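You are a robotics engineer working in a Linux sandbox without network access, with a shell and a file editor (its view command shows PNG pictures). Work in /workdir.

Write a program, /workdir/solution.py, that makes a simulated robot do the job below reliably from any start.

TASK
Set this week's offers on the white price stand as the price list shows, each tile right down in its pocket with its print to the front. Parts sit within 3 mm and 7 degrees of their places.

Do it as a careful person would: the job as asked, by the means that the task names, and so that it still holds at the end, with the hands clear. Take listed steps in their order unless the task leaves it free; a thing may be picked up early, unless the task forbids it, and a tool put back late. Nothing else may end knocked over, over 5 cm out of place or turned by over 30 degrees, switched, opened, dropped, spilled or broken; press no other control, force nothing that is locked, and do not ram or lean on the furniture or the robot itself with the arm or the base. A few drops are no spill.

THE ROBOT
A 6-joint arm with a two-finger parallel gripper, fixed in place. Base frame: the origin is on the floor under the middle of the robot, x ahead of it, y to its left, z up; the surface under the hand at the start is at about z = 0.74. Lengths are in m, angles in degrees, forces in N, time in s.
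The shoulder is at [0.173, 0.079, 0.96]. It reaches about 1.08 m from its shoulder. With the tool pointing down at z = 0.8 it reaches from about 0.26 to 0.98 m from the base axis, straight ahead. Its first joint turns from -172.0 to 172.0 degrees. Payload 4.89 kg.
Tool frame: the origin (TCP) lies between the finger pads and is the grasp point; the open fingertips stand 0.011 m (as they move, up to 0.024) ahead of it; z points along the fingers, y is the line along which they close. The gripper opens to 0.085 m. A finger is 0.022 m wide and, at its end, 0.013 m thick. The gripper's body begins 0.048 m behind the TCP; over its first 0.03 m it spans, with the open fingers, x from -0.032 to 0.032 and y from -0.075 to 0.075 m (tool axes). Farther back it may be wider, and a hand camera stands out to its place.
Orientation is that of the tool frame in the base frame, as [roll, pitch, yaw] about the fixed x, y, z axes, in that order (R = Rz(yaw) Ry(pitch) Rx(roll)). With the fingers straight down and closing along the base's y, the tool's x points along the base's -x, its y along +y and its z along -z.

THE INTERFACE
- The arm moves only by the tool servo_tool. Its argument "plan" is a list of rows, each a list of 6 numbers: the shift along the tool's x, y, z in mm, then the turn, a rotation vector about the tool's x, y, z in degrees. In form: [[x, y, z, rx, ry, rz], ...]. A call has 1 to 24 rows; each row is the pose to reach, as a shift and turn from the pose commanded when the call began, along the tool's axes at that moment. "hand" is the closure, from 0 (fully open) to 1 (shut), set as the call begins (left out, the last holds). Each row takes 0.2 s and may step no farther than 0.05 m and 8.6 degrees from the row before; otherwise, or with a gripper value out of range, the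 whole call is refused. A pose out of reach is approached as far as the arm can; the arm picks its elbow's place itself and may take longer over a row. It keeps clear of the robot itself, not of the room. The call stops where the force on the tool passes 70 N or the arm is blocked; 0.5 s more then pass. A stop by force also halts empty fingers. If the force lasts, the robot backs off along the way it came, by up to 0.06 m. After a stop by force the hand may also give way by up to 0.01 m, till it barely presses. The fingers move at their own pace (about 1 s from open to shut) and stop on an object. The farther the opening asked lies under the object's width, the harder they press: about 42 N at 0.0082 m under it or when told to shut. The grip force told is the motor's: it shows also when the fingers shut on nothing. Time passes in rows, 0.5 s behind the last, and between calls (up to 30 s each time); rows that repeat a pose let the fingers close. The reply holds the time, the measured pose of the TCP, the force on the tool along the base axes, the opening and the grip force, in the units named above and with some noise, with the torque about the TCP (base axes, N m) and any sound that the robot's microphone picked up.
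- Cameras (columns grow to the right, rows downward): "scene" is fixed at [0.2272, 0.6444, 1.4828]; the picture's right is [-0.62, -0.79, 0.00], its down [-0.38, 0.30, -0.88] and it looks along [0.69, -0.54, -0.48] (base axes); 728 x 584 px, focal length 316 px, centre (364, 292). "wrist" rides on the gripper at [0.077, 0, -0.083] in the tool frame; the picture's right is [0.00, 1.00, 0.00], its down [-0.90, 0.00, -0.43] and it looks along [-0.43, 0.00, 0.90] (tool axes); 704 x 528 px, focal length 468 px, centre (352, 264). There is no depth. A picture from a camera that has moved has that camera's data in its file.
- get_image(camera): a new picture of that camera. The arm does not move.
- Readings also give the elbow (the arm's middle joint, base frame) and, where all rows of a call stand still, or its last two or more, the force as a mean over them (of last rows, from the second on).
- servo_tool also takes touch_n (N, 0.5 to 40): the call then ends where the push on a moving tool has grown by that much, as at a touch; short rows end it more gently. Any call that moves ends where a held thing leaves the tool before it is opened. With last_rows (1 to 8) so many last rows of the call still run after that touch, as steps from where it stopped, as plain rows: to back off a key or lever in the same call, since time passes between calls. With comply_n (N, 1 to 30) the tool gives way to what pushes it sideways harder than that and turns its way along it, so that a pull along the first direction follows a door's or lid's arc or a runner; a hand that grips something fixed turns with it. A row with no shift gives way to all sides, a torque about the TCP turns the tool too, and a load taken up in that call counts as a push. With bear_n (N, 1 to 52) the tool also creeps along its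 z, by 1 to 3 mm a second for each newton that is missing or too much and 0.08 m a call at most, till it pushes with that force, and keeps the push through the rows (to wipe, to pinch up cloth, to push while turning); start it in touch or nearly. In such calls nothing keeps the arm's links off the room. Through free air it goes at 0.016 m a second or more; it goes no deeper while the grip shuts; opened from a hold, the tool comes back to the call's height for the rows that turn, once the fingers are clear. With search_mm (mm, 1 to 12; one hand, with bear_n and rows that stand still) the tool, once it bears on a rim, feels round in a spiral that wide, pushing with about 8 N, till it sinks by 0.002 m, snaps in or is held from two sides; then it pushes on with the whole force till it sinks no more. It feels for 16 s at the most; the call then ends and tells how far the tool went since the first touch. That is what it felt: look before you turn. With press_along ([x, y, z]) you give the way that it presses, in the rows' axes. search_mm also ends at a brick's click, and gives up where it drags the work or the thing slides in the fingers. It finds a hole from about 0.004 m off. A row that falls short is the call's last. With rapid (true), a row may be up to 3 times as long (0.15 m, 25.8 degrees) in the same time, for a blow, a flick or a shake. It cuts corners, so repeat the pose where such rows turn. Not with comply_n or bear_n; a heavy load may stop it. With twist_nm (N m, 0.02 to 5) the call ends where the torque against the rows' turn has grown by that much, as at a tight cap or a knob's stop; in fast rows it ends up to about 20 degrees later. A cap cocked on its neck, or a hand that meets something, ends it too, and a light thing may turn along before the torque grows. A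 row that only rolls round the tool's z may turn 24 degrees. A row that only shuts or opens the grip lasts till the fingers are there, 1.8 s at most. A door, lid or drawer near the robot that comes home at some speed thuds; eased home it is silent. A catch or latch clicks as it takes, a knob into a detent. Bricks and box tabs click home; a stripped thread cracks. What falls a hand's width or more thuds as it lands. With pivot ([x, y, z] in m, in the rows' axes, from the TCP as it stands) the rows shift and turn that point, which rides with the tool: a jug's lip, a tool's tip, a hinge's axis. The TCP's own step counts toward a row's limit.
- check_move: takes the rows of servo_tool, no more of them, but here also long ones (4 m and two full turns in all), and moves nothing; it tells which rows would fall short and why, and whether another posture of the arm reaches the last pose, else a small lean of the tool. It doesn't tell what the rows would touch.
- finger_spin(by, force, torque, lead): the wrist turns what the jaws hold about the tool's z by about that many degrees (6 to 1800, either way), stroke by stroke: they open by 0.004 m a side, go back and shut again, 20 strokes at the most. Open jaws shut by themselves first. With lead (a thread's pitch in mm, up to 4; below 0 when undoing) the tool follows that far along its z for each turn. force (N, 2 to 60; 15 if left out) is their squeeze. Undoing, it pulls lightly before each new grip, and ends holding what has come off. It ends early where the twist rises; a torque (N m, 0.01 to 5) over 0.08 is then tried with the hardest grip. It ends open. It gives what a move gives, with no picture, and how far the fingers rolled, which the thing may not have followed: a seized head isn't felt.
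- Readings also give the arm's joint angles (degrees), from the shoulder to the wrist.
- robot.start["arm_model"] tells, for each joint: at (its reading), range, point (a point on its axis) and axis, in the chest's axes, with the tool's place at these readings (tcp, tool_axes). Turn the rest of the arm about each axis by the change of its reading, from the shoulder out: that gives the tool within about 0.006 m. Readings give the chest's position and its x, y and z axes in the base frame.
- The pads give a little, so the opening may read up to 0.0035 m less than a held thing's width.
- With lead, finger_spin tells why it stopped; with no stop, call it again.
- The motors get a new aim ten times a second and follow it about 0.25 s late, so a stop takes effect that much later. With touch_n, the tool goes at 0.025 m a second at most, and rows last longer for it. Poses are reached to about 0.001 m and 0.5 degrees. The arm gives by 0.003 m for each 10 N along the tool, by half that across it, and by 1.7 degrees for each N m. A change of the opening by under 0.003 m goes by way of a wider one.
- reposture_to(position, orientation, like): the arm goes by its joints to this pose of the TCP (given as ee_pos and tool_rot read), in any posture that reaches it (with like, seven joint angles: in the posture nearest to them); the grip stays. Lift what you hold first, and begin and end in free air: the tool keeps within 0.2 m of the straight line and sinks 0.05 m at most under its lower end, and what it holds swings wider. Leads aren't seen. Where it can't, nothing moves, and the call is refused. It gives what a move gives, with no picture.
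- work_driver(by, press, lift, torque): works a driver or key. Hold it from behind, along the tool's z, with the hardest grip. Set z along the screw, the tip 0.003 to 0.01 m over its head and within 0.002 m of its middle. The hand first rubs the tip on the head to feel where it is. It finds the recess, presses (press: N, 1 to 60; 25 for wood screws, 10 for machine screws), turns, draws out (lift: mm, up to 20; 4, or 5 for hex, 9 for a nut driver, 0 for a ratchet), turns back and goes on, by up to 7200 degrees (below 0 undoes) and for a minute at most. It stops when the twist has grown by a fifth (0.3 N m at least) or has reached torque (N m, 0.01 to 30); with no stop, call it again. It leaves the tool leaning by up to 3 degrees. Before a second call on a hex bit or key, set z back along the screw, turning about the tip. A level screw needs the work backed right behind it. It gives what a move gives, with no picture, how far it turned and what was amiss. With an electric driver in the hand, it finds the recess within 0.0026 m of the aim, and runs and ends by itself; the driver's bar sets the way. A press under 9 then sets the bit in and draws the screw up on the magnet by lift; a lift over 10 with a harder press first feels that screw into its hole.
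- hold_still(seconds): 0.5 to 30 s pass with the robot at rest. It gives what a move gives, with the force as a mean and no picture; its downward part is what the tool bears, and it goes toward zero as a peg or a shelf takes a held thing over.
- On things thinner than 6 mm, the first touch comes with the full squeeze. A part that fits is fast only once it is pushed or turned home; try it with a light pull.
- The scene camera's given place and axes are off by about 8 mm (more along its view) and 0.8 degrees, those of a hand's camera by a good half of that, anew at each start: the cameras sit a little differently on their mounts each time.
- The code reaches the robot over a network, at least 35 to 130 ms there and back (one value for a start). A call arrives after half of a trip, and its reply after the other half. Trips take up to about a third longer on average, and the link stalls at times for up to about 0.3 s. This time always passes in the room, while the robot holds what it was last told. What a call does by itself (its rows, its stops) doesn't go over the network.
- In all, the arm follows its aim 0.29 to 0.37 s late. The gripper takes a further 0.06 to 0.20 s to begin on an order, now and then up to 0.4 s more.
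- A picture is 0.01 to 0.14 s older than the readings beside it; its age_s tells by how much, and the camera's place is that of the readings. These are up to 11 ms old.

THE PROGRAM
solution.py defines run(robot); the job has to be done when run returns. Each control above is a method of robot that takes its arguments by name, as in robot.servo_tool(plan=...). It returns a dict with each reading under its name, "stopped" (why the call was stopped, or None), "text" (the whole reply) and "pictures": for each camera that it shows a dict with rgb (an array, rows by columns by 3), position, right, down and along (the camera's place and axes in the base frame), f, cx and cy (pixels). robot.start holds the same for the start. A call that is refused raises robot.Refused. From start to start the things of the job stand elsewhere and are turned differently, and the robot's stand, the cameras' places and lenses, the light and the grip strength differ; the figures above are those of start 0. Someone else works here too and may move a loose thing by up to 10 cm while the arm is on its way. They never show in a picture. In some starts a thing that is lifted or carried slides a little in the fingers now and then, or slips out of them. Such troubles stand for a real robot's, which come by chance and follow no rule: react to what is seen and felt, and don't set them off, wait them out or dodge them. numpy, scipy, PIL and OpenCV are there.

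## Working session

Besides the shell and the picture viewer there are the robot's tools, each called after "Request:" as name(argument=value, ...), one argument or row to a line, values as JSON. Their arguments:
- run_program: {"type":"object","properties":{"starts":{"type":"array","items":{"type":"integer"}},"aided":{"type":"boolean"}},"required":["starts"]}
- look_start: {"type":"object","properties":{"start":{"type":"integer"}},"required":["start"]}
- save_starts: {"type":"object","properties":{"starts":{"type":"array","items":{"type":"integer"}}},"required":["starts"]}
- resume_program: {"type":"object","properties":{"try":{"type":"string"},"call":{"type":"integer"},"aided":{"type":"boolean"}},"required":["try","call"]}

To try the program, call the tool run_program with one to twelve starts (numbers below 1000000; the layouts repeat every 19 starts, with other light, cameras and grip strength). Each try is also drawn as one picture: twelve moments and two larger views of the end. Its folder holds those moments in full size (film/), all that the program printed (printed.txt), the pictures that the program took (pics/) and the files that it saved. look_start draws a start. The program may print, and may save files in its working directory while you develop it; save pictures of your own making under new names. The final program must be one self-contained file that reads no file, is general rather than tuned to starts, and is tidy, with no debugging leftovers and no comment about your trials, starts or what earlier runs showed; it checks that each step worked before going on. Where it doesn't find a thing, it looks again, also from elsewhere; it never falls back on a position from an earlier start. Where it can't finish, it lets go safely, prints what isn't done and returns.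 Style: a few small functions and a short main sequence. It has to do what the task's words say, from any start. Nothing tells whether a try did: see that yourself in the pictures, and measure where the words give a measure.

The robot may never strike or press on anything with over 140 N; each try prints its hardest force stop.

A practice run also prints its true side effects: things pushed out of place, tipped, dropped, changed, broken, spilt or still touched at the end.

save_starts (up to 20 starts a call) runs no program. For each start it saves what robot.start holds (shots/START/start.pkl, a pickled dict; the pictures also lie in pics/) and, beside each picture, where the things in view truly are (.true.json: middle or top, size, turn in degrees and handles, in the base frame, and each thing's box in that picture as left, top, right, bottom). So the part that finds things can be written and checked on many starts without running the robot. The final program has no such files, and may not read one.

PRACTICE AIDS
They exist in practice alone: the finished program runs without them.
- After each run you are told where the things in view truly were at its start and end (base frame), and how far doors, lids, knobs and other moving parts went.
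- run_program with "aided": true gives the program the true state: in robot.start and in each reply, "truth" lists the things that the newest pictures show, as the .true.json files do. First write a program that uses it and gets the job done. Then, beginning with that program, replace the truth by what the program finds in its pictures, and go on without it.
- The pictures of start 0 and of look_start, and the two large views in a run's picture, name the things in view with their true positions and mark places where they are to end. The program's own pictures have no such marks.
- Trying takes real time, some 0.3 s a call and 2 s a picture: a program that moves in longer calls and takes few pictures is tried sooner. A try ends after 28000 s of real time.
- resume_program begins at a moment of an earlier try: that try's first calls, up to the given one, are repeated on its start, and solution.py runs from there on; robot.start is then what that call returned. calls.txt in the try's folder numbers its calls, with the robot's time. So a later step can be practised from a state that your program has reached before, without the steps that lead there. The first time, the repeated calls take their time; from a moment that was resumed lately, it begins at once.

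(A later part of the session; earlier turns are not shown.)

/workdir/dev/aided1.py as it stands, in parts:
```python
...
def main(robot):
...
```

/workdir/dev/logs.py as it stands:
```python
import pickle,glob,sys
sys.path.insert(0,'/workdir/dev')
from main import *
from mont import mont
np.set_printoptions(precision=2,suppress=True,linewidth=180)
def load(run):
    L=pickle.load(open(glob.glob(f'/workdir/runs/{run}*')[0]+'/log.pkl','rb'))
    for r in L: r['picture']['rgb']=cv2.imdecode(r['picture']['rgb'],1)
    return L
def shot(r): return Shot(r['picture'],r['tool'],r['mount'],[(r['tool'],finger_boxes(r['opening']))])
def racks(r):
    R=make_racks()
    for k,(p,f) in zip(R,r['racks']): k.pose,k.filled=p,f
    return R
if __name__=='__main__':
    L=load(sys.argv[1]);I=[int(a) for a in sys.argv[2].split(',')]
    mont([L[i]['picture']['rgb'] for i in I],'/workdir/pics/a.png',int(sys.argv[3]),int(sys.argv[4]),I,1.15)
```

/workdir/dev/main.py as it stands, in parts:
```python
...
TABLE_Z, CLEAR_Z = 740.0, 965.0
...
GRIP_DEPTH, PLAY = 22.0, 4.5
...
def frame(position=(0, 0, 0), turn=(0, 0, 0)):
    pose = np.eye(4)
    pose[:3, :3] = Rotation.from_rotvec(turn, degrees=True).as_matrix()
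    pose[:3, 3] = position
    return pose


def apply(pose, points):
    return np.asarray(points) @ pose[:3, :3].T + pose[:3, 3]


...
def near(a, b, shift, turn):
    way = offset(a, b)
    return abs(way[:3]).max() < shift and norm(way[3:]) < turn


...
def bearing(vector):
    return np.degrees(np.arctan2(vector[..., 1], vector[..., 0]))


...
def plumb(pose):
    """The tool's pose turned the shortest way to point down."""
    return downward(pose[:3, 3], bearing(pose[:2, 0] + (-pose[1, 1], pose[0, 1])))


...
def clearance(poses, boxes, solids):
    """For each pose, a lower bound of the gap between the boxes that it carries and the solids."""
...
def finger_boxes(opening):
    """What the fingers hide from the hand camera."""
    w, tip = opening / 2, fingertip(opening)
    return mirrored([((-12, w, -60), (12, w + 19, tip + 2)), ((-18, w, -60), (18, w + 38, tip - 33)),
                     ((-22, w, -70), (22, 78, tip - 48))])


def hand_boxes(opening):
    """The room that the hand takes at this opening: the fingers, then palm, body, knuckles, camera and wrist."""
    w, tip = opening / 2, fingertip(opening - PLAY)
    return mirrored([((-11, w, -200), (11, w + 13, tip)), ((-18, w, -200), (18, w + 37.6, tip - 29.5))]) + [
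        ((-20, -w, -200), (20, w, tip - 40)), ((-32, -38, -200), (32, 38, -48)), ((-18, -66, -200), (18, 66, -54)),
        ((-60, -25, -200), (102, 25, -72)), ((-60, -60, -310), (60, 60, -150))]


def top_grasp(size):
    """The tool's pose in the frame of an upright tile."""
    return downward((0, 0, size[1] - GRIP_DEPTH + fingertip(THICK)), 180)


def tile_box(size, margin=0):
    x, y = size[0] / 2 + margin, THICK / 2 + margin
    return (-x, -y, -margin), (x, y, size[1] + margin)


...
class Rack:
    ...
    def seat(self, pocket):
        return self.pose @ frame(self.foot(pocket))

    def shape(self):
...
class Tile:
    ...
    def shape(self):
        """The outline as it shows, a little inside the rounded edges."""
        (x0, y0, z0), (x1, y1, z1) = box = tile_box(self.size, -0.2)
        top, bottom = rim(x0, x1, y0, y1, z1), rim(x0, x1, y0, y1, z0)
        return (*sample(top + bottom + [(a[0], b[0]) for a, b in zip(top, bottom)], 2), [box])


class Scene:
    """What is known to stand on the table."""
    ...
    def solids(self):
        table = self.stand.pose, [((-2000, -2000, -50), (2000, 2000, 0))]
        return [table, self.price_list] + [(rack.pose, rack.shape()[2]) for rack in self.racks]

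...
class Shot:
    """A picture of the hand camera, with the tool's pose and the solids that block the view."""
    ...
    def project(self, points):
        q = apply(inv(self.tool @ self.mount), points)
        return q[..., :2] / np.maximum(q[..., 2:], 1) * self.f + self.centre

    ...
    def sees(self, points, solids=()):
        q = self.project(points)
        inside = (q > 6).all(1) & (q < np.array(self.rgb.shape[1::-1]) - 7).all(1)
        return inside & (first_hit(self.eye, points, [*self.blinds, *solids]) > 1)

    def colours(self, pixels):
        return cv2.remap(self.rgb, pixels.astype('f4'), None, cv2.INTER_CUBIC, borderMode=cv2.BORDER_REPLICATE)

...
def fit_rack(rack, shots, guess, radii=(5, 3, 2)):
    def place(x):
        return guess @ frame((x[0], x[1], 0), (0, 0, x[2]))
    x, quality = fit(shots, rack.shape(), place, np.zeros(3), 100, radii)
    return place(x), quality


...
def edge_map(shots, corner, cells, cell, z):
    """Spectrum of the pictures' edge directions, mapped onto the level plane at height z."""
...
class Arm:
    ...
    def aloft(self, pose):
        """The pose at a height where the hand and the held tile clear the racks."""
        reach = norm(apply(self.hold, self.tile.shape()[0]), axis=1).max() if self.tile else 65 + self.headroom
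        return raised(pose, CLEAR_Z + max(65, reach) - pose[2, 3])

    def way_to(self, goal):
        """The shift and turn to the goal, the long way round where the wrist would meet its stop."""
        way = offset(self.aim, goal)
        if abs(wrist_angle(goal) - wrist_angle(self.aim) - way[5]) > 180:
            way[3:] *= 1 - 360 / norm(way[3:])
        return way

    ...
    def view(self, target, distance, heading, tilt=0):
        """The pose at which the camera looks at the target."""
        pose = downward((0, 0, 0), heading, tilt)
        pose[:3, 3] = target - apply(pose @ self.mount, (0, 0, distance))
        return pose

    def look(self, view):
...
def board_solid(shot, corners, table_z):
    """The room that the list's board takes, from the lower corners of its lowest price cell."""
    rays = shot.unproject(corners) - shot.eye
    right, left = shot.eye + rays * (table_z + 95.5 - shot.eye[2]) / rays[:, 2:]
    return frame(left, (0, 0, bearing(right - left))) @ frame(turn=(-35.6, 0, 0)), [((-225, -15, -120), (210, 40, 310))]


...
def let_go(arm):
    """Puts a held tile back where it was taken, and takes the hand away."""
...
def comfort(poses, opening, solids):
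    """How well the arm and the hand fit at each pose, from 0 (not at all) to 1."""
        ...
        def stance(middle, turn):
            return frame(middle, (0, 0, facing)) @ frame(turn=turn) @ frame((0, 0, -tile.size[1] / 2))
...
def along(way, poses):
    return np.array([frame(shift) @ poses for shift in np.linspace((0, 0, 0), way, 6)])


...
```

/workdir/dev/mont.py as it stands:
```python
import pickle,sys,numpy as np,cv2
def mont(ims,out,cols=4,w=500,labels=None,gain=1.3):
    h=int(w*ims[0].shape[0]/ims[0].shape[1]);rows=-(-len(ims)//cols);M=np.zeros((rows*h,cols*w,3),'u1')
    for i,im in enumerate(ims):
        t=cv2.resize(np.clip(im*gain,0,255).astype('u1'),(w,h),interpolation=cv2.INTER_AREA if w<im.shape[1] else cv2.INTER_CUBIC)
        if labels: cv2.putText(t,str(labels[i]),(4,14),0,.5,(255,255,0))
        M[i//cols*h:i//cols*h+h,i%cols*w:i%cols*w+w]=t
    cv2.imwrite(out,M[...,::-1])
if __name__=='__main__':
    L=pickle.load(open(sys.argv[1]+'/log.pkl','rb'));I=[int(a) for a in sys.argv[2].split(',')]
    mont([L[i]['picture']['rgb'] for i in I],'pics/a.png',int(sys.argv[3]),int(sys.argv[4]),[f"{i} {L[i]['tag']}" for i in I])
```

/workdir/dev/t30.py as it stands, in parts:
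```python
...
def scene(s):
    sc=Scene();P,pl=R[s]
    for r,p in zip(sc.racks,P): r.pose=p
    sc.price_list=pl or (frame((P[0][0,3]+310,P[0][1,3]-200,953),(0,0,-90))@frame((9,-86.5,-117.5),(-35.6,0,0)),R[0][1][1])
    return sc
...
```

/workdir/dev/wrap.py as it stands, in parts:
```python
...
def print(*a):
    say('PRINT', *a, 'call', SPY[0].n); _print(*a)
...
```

```bash
cd /workdir/dev; cp main.py main_v6.py; cat > ed.py <<'EOF'
def edit(pairs, path='/workdir/dev/main.py'):
    s = open(path).read()
    for a, b in pairs:
        assert s.count(a) == 1, (s.count(a), a)
        s = s.replace(a, b)
    open(path, 'w').write(s)
EOF
python - <<'EOF'
from ed import edit
edit([
# bounded move
('''        """Goes straight to the goal; tells whether it got there without a stop."""
        while True:
''', '''        """Goes straight to the goal; tells whether it got there without a stop."""
        for _ in range(6):
'''),
('''            if count <= 23 or self.state['stopped']:
                return not self.state['stopped']
''', '''            if count <= 23 or self.state['stopped']:
                break
        return not self.state['stopped'] and near(self.aim, goal, 8, 3)
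'''),
('''        rows = [*np.linspace(0, self.way_to(self.aloft(plumb(goal))), 6)[1:], self.way_to(self.aloft(goal)), self.way_to(goal)]
''', '''        """Tells whether the arm can hover over the goal and come to it along the fingers."""
        back = goal @ frame((0, 0, -40))
        rows = [*np.linspace(0, self.way_to(self.aloft(plumb(back))), 6)[1:], *map(self.way_to, (self.aloft(back), back, goal))]
'''),
# search excludes the other racks
('''        self.white = self.price_list = None
''', '''        self.table_z, self.white, self.price_list = TABLE_Z, None, None
'''),
('''def search_rack(rack, shots, table_z, corner=(250, -950), cells=(240, 480), cell=3.0):
    """The pose, anywhere on the table, at which the rack's level edges match best."""
''', '''def search_rack(rack, shots, scene, corner=(250, -950), cells=(240, 480), cell=3.0):
    """The pose, anywhere on the table beside the other racks, at which the rack's level edges match best."""
    spots = np.dstack(np.indices(cells)) * cell + corner
    free = np.all([norm(spots - other.pose[:2, 3], axis=2) > 110
                   for other in scene.racks if other is not rack and other.pose is not None], 0)
'''),
('edge_map(shots, corner, cells, cell, table_z + z)', 'edge_map(shots, corner, cells, cell, scene.table_z + z)'),
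('''        score = cv2.GaussianBlur(score, (0, 0), 0.7) - cv2.GaussianBlur(score, (0, 0), 3)
        x, y = np.array(np.unravel_index(score.argmax(), cells)) * cell + corner
        peaks.append((score.max(), frame((x, y, table_z)) @ turn))
''', '''        score = free * (cv2.GaussianBlur(score, (0, 0), 0.7) - cv2.GaussianBlur(score, (0, 0), 3))
        peaks.append((score.max(), frame((*spots.reshape(-1, 2)[score.argmax()], scene.table_z)) @ turn))
'''),
('''        stand.pose, arm.mount = place(x), shots[0].mount
''', '''        stand.pose, arm.mount = place(x), shots[0].mount
        scene.table_z = stand.pose[2, 3]
'''),
('search_rack(scene.stand, shots, TABLE_Z)', 'search_rack(scene.stand, shots, scene)'),
('def find_rack(arm, rack, table_z, first=None):', 'def find_rack(arm, rack, scene, first=None):'),
('search_rack(rack, shots, table_z)', 'search_rack(rack, shots, scene)'),
('''def track(arm, rack, pocket):
    """Goes over a pocket and measures its rack from there; searches for the rack if it has been moved."""
    for least in (0.5 if arm.tile else 0.65, 0.45, 0.4):
        shot = arm.look(arm.aloft(rack.seat(pocket) @ top_grasp(pocket[2])))
        pose, quality = fit_rack(rack, [shot], rack.pose)
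        if quality > least:
            rack.pose = pose
            return rack.seat(pocket)
        find_rack(arm, rack, rack.pose[2, 3])
''', '''def track(arm, rack, pocket, scene):
    """Measures a rack from over one of its pockets, or else from beside it; searches for it if it has been moved."""
    for least in (0.5 if arm.tile else 0.65, 0.45, 0.4):
        for aside in (0, np.copysign(130, pocket[1])):
            shot = arm.look(arm.aloft(rack.seat(pocket) @ frame((aside, 0, 0)) @ top_grasp(pocket[2])))
            pose, quality = fit_rack(rack, [shot], rack.pose)
            if quality > least:
                rack.pose = pose
                return rack.seat(pocket)
        find_rack(arm, rack, scene)
'''),
('find_rack(arm, rack, scene.stand.pose[2, 3], shots)', 'find_rack(arm, rack, scene, shots)'),
('board_solid(shot, lines[0][2][2:], scene.stand.pose[2, 3])', 'board_solid(shot, lines[0][2][2:], scene.table_z)'),
('seat = track(arm, tile.rack, tile.pocket)', 'seat = track(arm, tile.rack, tile.pocket, scene)'),
('def place(arm, rack, pocket, stance):', 'def place(arm, rack, pocket, stance, scene):'),
('    seat = track(arm, rack, pocket)\n', '    seat = track(arm, rack, pocket, scene)\n'),
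('            place(arm, rack, pocket, stance)\n', '            place(arm, rack, pocket, stance, scene)\n'),
('place(arm, scene.stand, tile.goal, frame())', 'place(arm, scene.stand, tile.goal, frame(), scene)'),
# limit troubles
('''    for _ in range(10):
        if tile.pocket == tile.goal:
''', '''    troubles = 0
    for _ in range(12):
        if tile.pocket == tile.goal or troubles > 3:
'''),
('''            let_go(arm)
            if isinstance(trouble, Stuck):
''', '''            let_go(arm)
            troubles += 1
            if isinstance(trouble, Stuck):
'''),
])
EOF
cat stage.py; cat ld.py; cat t31.py; grep -n "fit_rack\|PRINT\|take\|search" ../runs/029_start18/out.txt | cut -c1-150 | sed -n '1,80p'
```

```text
_set_tile = set_tile
def set_tile(arm, tile, scene):
    k = STAGE.pop(0) if STAGE else 'n' if WHOLE else '-'
    if k == '-': return
    if k == 'n': return _set_tile(arm, tile, scene)
    pick(arm, tile, scene)
    a, b = arm.origin[:3, 3], scene.stand.seat(tile.goal)[:3, 3]
    if k == 'g':
        holder = scene.holders[tile.size != DIGIT]
        line = np.linspace(holder.pose[:3, 3], scene.stand.pose[:3, 3], 60) + (0, 0, 10)
        at = line[clearance(np.array([frame(p) for p in line]), [((-1, -1, 0), (1, 1, 1))], scene.solids()[1:]).argmax()]
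        at = at + (random.uniform(-30, 30), 0, 0)
    else:
        f = random.uniform(*dict(p=(0, 1), s=(0.8, 1))[k]); at = a + (b - a) * f + (random.uniform(0, 20), 0, 0)
    arm.move(frame((*(at - arm.aim[:3, 3])[:2], 0)) @ arm.aim @ frame(turn=(random.uniform(-4, 4), 0, random.uniform(-25, 25))))
    say('DROP', tile, arm.pose[:3, 3])
    tile.spot, arm.tile = arm.pose[:3, 3], None
    arm.grip(12.5); arm.move(raised(arm.aim, 25)); arm.rise()
    _set_tile(arm, tile, scene)
    say('PRINT result:', 'DONE' if tile.pocket == tile.goal else 'FAILED')
    if tile.pocket != tile.goal and tile.size == DIGIT: STAGE[:] = ['n' if i < len(STAGE) - 4 else s for i, s in enumerate(STAGE)]
_inspect = inspect
def inspect(*a):
    r = _inspect(*a); say('PRINT inspect:', len(r), 'undone'); return r if WHOLE else []
import os; os.environ['OMP_NUM_THREADS']='1';os.environ['OPENBLAS_NUM_THREADS']='1'
from logs import *
import time, multiprocessing as mp
cv2.setNumThreads(0)
def case(L,i):
    r=L[i];d=r['loose'];sc=Scene();sc.stand,*sc.holders=sc.racks=racks(r);sc.white,sc.price_list=r['white'],r['price_list']
    tile=Tile.__new__(Tile);tile.__dict__.update(d['tile'])
    return sc,tile,d,[shot(x) for x in L[i-d['n']+1:i+1]]
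from t30 import *
def go(a):
    run,i=a;L=load(run);sc,tile,d,shots=case(L,i);tile.laid=None
    pose,known=right_way_round(tile,d['pose'],shots,sc.solids());out=f'{run} {i} {pose[2,1]:.3f} {d["pose"][2,1]:.3f} {known}'
    for _ in range(6):
        F=plans(tile,pose,known,sc)
        if not F:
            arm=A()
            try: nudge(arm,tile,pose,sc)
            except Stuck: out+=' STUCK';break
            way=arm.way;out+=f' | drag {apply(inv(sc.stand.pose),sc.stand.pose[:3,3]+way).round()} l{arm.lean:.0f}'
            if abs(way[2])>1: break
            pose=frame(way)@pose;continue
        g,w,(left,rack,pocket,st)=F[0]
        done=not left
        out+=f" | w{w:.0f} {lean(pose@g):.0f}>{lean(rack.seat(pocket)@st@g):.0f} {'goal' if done else 'flat' if abs(st[2,1])>.5 else 'up%.0f'%st[2,2]}"
        if done: break
        pose,known=rack.seat(pocket)@st,known or st[2,1]<.5
    return out
if __name__=='__main__': print('\n'.join(mp.Pool(2).map(go,[(a.split(':')[0],int(a.split(':')[1])) for a in sys.argv[1:]],1)))
1:  search_rack 2 stand [ 563.52 -172.45  740.  ] (9s)
3:  search_rack 7 digit holder [ 653.38 -505.57  739.68] (10s)
4:  fit_rack 8 digit [-0.2  -0.58 -0.  ] 0.96 
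5:  search_rack 8 name holder [544.01 147.12 739.68] (5s)
6:  fit_rack 9 name  [-0.14 -0.02  0.04] 0.98 
8:  fit_rack 11 digit [0.06 0.28 0.01] 0.9 
9:  take 11 the digit for step 1, -8 mm from the middle opening 7.9 (12s)
10:  fit_rack 12 stand [0.28 0.32 0.04] 0.85 
13:  fit_rack 13 digit [ 0.28 -0.25  0.1 ] 0.92 
14:  take 13 the digit for step 1, +34 mm from the middle opening 7.9 (11s)
20:  take 19 the digit for step 1, +34 mm from the middle opening 56.0 (22s)
21:  fit_rack 20 stand [ 0.26 -0.43 -0.04] 0.92 
27:  take 26 the digit for step 1, +34 mm from the middle opening 34.1 (14s)
28:  fit_rack 27 stand [-0.49 -0.18  0.01] 0.94 
35:  take 33 the digit for step 1, +34 mm from the middle opening 8.1 (13s)
36:  fit_rack 34 stand [ 0.28  0.23 -0.02] 0.93 
43:  take 40 the digit for step 1, +34 mm from the middle opening 8.0 (13s)
44:  fit_rack 41 stand [-0.67  0.05  0.07] 0.91 
63:PRINT Trouble with the digit for step 1, +34 mm from the middle: it did not go into the pocket. call 290
70:PRINT Trouble with the digit for step 1, +34 mm from the middle: it is not in the fingers. call 327
75:  take 53 the digit for step 1, +34 mm from the middle opening 34.0 (12s)
76:  fit_rack 54 stand [ 0.34 -0.11 -0.06] 0.9 
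83:  take 60 the digit for step 1, +34 mm from the middle opening 7.8 (15s)
84:  fit_rack 61 stand [0.06 0.17 0.08] 0.88 
93:PRINT result: DONE
94:  fit_rack 62 digit [ 0.42  0.16 -0.09] 0.94 
95:  take 62 the digit for step 1, +90 mm from the middle opening 7.8 (15s)
96:  fit_rack 63 stand [-0.27 -0.22 -0.05] 0.9 
99:  fit_rack 64 digit [-0.52  0.09 -0.  ] 0.91 
100:  take 64 the digit for step 2, +34 mm from the middle opening 8.0 (15s)
101:  fit_rack 65 stand [ 0.04  0.21 -0.01] 0.82 
104:  fit_rack 66 digit [-0.15 -0.12  0.  ] 0.92 
105:  take 66 the digit for step 2, +90 mm from the middle opening 7.7 (14s)
111:  take 72 the digit for step 2, +90 mm from the middle opening 56.0 (18s)
112:  fit_rack 73 stand [ 0.25 -0.29 -0.07] 0.86 
118:  take 79 the digit for step 2, +90 mm from the middle opening 34.0 (23s)
119:  fit_rack 80 stand [-0.41  0.29  0.05] 0.88 
122:PRINT result: DONE
123:  fit_rack 81 digit [0.07 0.12 0.06] 0.93 
124:  take 81 the digit for step 3, +34 mm from the middle opening 7.7 (15s)
125:  fit_rack 82 stand [ 0.18 -0.28 -0.04] 0.81 
128:  fit_rack 83 digit [ 0.05 -0.06 -0.06] 0.89 
129:  take 83 the digit for step 3, +90 mm from the middle opening 8.1 (13s)
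130:  fit_rack 84 stand [ 0.13  0.14 -0.05] 0.83 
133:  fit_rack 85 name  [ 0.02 -0.03 -0.02] 0.88 
134:  take 85 the header for step 4, +0 mm from the middle opening 7.9 (9s)
140:  take 91 the header for step 4, +0 mm from the middle opening 7.9 (18s)
141:  fit_rack 92 stand [-0.16  0.06  0.06] 0.82 
144:PRINT result: DONE
145:  take 93 the nameplate for step 1, -86 mm from the middle opening 7.9 (15s)
146:  fit_rack 94 stand [ 0.36  0.01 -0.02] 0.89 
149:  take 95 the nameplate for step 2, -86 mm from the middle opening 8.1 (18s)
162:  take 107 the nameplate for step 2, -86 mm from the middle opening 56.1 (23s)
163:  fit_rack 108 name  [ 0. -0. -0.] 0.0 
164:  search_rack 111 name holder [544.02 147.47 739.68] 
165:  fit_rack 112 name  [0.12 0.32 0.25] 1.0 
166:  fit_rack 113 name  [0. 0. 0.] 0.0 
167:  search_rack 116 name holder [543.76 147.28 739.68] 
168:  fit_rack 117 name  [0.26 0.41 0.19] 0.99 
169:  fit_rack 118 name  [0. 0. 0.] 0.0 
170:  search_rack 121 name holder [544.08 147.07 739.68] 
171:  fit_rack 122 name  [0.   0.08 0.16] 1.0 
172:PRINT Trouble with the nameplate for step 2, -86 mm from the middle: the name holder could not be measured. call 808
178:  take 128 the nameplate for step 2, -86 mm from the middle opening 55.7 (26s)
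179:  fit_rack 129 name  [-0.07 -0.07 -0.1 ] 0.82 
185:  take 135 the nameplate for step 2, -86 mm from the middle opening 56.0 (26s)
186:  fit_rack 136 name  [ 0.11  0.1  -0.02] 0.82 
193:  take 142 the nameplate for step 2, -86 mm from the middle opening 8.0 (23s)
194:  fit_rack 143 stand [ 0.02 -0.2   0.04] 0.83 
197:PRINT result: DONE
198:  fit_rack 144 name  [-0.25 -0.18  0.04] 0.79 
199:  take 144 the nameplate for step 3, -86 mm from the middle opening 7.9 (14s)
205:  take 150 the nameplate for step 3, -86 mm from the middle opening 7.9 (20s)
206:  fit_rack 151 stand [-0.13 -0.12 -0.03] 0.85 
209:PRINT result: DONE
210:  fit_rack 152 stand [-0.31 -0.07  0.01] 0.91 
222:PRINT inspect: 0 undone
```

```bash
cd /workdir/dev; sed -n 1,30p logs.py; cat > t33.py <<'EOF'
from ld import *
L=load('029_start18');r=L[108];R=racks(r);hold=r['hold']
for rack,pocket in ((R[2],R[2].pockets[0]),(R[0],R[0].pockets[0])):
  for aside in (0,60,100,130,160,-130):
    tool=rack.seat(pocket)@frame((aside,0,0))@top_grasp(pocket[2]);tool[2,3]=r['tool'][2,3]
    s=Shot(r['picture'],tool,r['mount'],[(tool,finger_boxes(56)),(tool@hold,[((-50,-6,-10),(50,6,58))])])
    p,t,b=rack.shape();k=s.sees(apply(rack.pose,p),[(rack.pose,b)])
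    print(rack.name,aside,k.sum(),(abs(t[k])>.5).sum(0),tool[:3,3].round())
# search with exclusion on start 3
L=load('029_start3')
import re
for l in open('/workdir/runs/029_start3/out.txt'):
    if 'search_rack' in l: print(l.strip())
EOF
python t33.py
```

```text
import pickle,glob,sys
sys.path.insert(0,'/workdir/dev')
from main import *
from mont import mont
np.set_printoptions(precision=2,suppress=True,linewidth=180)
def load(run):
    L=pickle.load(open(glob.glob(f'/workdir/runs/{run}*')[0]+'/log.pkl','rb'))
    for r in L: r['picture']['rgb']=cv2.imdecode(r['picture']['rgb'],1)
    return L
def shot(r): return Shot(r['picture'],r['tool'],r['mount'],[(r['tool'],finger_boxes(r['opening']))])
def racks(r):
    R=make_racks()
    for k,(p,f) in zip(R,r['racks']): k.pose,k.filled=p,f
    return R
if __name__=='__main__':
    L=load(sys.argv[1]);I=[int(a) for a in sys.argv[2].split(',')]
    mont([L[i]['picture']['rgb'] for i in I],'/workdir/pics/a.png',int(sys.argv[3]),int(sys.argv[4]),I,1.15)
name holder 0 0 [0 0 0] [ 583.  145. 1066.]
name holder 60 0 [0 0 0] [ 580.   85. 1066.]
name holder 100 0 [0 0 0] [ 578.   45. 1066.]
name holder 130 0 [0 0 0] [ 576.   15. 1066.]
name holder 160 0 [0 0 0] [ 575.  -15. 1066.]
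name holder -130 196 [128  39  29] [ 589.  275. 1066.]
stand 0 341 [160  36 145] [ 627. -157. 1066.]
stand 60 300 [123  23 154] [ 636. -216. 1066.]
stand 100 243 [ 95  22 126] [ 642. -256. 1066.]
stand 130 172 [69 19 84] [ 646. -286. 1066.]
stand 160 107 [52 17 38] [ 651. -315. 1066.]
stand -130 648 [366  62 220] [ 608.  -28. 1066.]
search_rack 2 stand [ 576.27 -283.37  740.  ] (9s)
search_rack 7 digit holder [ 487.71 -570.3   739.89] (7s)
search_rack 8 name holder [585.81  63.56 739.89] (15s)
search_rack 104 name holder [ 550.85 -243.81  739.89] (6s)
```

```bash
cd /workdir/dev; python - <<'EOF'
from ed import edit
edit([("for aside in (0, np.copysign(130, pocket[1])):", "for aside in (0, 130, -130) if arm.tile else (0, 100):"),
("from over one of its pockets, or else from beside it;", "from over one of its pockets, or from aside if that view fails;")])
edit([("for aside in (0, 130, -130) if arm.tile else (0, 100):", "for aside in (0, 130, -130):")])
EOF
cat > t34.py <<'EOF'
from ld import *
L=load('029_start3');r=L[104];sc=Scene();sc.stand,*sc.holders=sc.racks=racks(r);sc.table_z=sc.stand.pose[2,3]
shots=[shot(x) for x in L[102:105]]
print(search_rack(sc.holders[1],shots,sc)[:3,3], sc.holders[1].pose[:3,3])
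sc=Scene();shots=[shot(x) for x in L[:3]]
print(search_rack(sc.stand,shots,sc)[:3,3])
EOF
python t34.py; grep -n "def track" -A14 main.py; awk 'length>130' main.py | wc -l; awk 'length>120' main.py | wc -l
```

```text
[585.75  63.39 739.89] [584.76  64.32 739.89]
[ 576.27 -283.37  740.  ]
583:def track(arm, rack, pocket, scene):
584-    """Measures a rack from over one of its pockets, or from aside if that view fails; searches for it if it has been moved."""
585-    for least in (0.5 if arm.tile else 0.65, 0.45, 0.4):
586-        for aside in (0, 130, -130):
587-            shot = arm.look(arm.aloft(rack.seat(pocket) @ frame((aside, 0, 0)) @ top_grasp(pocket[2])))
588-            pose, quality = fit_rack(rack, [shot], rack.pose)
589-            if quality > least:
590-                rack.pose = pose
591-                return rack.seat(pocket)
592-        find_rack(arm, rack, scene)
593-    raise Trouble(f'the {rack.name} could not be measured')
594-
595-
596-def find_tiles(arm, scene):
597-    """Finds the stand and the two holders; gives the tiles that stand in these."""
2
14
```

```bash
cd /workdir/dev; awk 'length>120 {print NR": "length": "$0}' main.py
```

```text
330: 124:         profile = np.mean([self.colours((q + t * k)[:, None] + n[:, None] * s[:, None]) for k in (-1.5, -0.5, 0.5, 1.5)], 0)
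344: 126:         return np.concatenate([((shot.project(apply(pose, p)) - q) * n).sum(1) for shot, (p, q, n, _) in zip(shots, matches)])
385: 122:     a, b = ((cv2.GaussianBlur(face, (0, 0), 2.5) - cv2.GaussianBlur(face, (0, 0), 7))[::3, ::3].ravel() for face in faces)
467: 128:         rows = [*np.linspace(0, self.way_to(self.aloft(plumb(back))), 6)[1:], *map(self.way_to, (self.aloft(back), back, goal))]
584: 127:     """Measures a rack from over one of its pockets, or from aside if that view fails; searches for it if it has been moved."""
808: 125:         return -sum(vote(points).mean(1) * (abs((shot.eye - spot) @ turns) @ (1 / half)) for shot, vote in zip(shots, votes))
830: 122:     views = np.array([arm.view((*spot[:2], np.clip(spot[2], 810, 900)), 350 + arm.headroom, bearing(spot) + heading, tilt)
903: 134:             yield 1 + (abs(roll) if known else roll % 2), rack, pocket, stance((0, 0, tile.size[1 - roll % 2] / 2), (0, 90 * roll, 0))
927: 131:         score = np.maximum(area - 24, 0) / (area + 200) * np.exp(-(lever / 70) ** 2) * comfort(pose @ grasps, width + PLAY, solids)
928: 126:         score[score > 0] *= clearance(grasps[score > 0], hand_boxes(width + PLAY)[4:], [(frame(), [tile_box(tile.size)])]) > 1
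932: 121:             total = 0.25 ** left * score[best] * comfort(rack.seat(pocket) @ stance @ grasps[best], width + PLAY, solids)
938: 121:     """Points to press on a tile and ways to draw them, the best first: over its foot if it leans, else into the open."""
947: 127:     ways = np.array([frame(turn=(0, 0, angle))[:3, 0] * length for angle in range(0, 360, 5) for length in range(30, 160, 30)])
974: 129:         scores = (starts[:, :3, 2] @ press) ** 8 * np.min([comfort(poses, 0, scene.solids()) for poses in along(way, starts)], 0)
```

```bash
cd /workdir/dev; python - <<'EOF'
from ed import edit
edit([
('''        profile = np.mean([self.colours((q + t * k)[:, None] + n[:, None] * s[:, None]) for k in (-1.5, -0.5, 0.5, 1.5)], 0)
''','''        across = q[:, None] + n[:, None] * s[:, None]
        profile = np.mean([self.colours(across + t[:, None] * k) for k in (-1.5, -0.5, 0.5, 1.5)], 0)
'''),
('''        return np.concatenate([((shot.project(apply(pose, p)) - q) * n).sum(1) for shot, (p, q, n, _) in zip(shots, matches)])
''','''        return np.concatenate([((shot.project(apply(pose, p)) - q) * n).sum(1)
                               for shot, (p, q, n, _) in zip(shots, matches)])
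'''),
('''    a, b = ((cv2.GaussianBlur(face, (0, 0), 2.5) - cv2.GaussianBlur(face, (0, 0), 7))[::3, ::3].ravel() for face in faces)
''','''    a, b = ((cv2.GaussianBlur(face, (0, 0), 2.5) - cv2.GaussianBlur(face, (0, 0), 7))[::3, ::3].ravel()
            for face in faces)
'''),
('''        rows = [*np.linspace(0, self.way_to(self.aloft(plumb(back))), 6)[1:], *map(self.way_to, (self.aloft(back), back, goal))]
''','''        travel, *descent = map(self.way_to, (self.aloft(plumb(back)), self.aloft(back), back, goal))
        rows = [*np.linspace(0, travel, 6)[1:], *descent]
'''),
('"""Measures a rack from over one of its pockets, or from aside if that view fails; searches for it if it has been moved."""',
 '"""Measures a rack from over a pocket, or from aside if that view fails; searches for it if it has been moved."""'),
('''        return -sum(vote(points).mean(1) * (abs((shot.eye - spot) @ turns) @ (1 / half)) for shot, vote in zip(shots, votes))
''','''        return -sum(vote(points).mean(1) * (abs((shot.eye - spot) @ turns) @ (1 / half))
                    for shot, vote in zip(shots, votes))
'''),
('''    views = np.array([arm.view((*spot[:2], np.clip(spot[2], 810, 900)), 350 + arm.headroom, bearing(spot) + heading, tilt)
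''','''    target = *spot[:2], np.clip(spot[2], 810, 900)
    views = np.array([arm.view(target, 350 + arm.headroom, bearing(spot) + heading, tilt)
'''),
('''            yield 1 + (abs(roll) if known else roll % 2), rack, pocket, stance((0, 0, tile.size[1 - roll % 2] / 2), (0, 90 * roll, 0))
''','''            on_edge = stance((0, 0, tile.size[1 - roll % 2] / 2), (0, 90 * roll, 0))
            yield 1 + (abs(roll) if known else roll % 2), rack, pocket, on_edge
'''),
('''        score = np.maximum(area - 24, 0) / (area + 200) * np.exp(-(lever / 70) ** 2) * comfort(pose @ grasps, width + PLAY, solids)
        score[score > 0] *= clearance(grasps[score > 0], hand_boxes(width + PLAY)[4:], [(frame(), [tile_box(tile.size)])]) > 1
''','''        score = np.maximum(area - 24, 0) / (area + 200) * np.exp(-(lever / 70) ** 2)
        score *= comfort(pose @ grasps, width + PLAY, solids)
        score[score > 0] *= clearance(grasps[score > 0], hand_boxes(width + PLAY)[4:], itself) > 1
'''),
('''    solids, found = scene.solids(), []
''','''    solids, itself, found = scene.solids(), [(frame(), [tile_box(tile.size)])], []
'''),
('''            total = 0.25 ** left * score[best] * comfort(rack.seat(pocket) @ stance @ grasps[best], width + PLAY, solids)
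''','''            there = comfort(rack.seat(pocket) @ stance @ grasps[best], width + PLAY, solids)
            total = 0.25 ** left * score[best] * there
'''),
('"""Points to press on a tile and ways to draw them, the best first: over its foot if it leans, else into the open."""',
 '"""Points to press on a tile and ways to draw them, best first: over its foot if it leans, else into the open."""'),
('''    ways = np.array([frame(turn=(0, 0, angle))[:3, 0] * length for angle in range(0, 360, 5) for length in range(30, 160, 30)])
''','''    ways = np.array([frame(turn=(0, 0, angle))[:3, 0] * length
                     for angle in range(0, 360, 5) for length in range(30, 160, 30)])
'''),
('''        scores = (starts[:, :3, 2] @ press) ** 8 * np.min([comfort(poses, 0, scene.solids()) for poses in along(way, starts)], 0)
''','''        room = np.min([comfort(poses, 0, scene.solids()) for poses in along(way, starts)], 0)
        scores = (starts[:, :3, 2] @ press) ** 8 * room
'''),
])
EOF
awk 'length>120' main.py | wc -l; python t34.py; time python t31.py 029_start15:134 029_start18:107; cp main.py ../solution.py
```

```text
0
[585.75  63.39 739.89] [584.76  64.32 739.89]
[ 576.27 -283.37  740.  ]
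029_start15 134 -0.000 -0.002 True | w8 45>45 up0 | w8 51>39 goal
029_start18 107 -1.000 -1.000 False | w56 2>2 flat | w56 40>50 up0 | w8 52>38 goal
real	0m14.693s
user	0m19.462s
sys	0m5.961s
```

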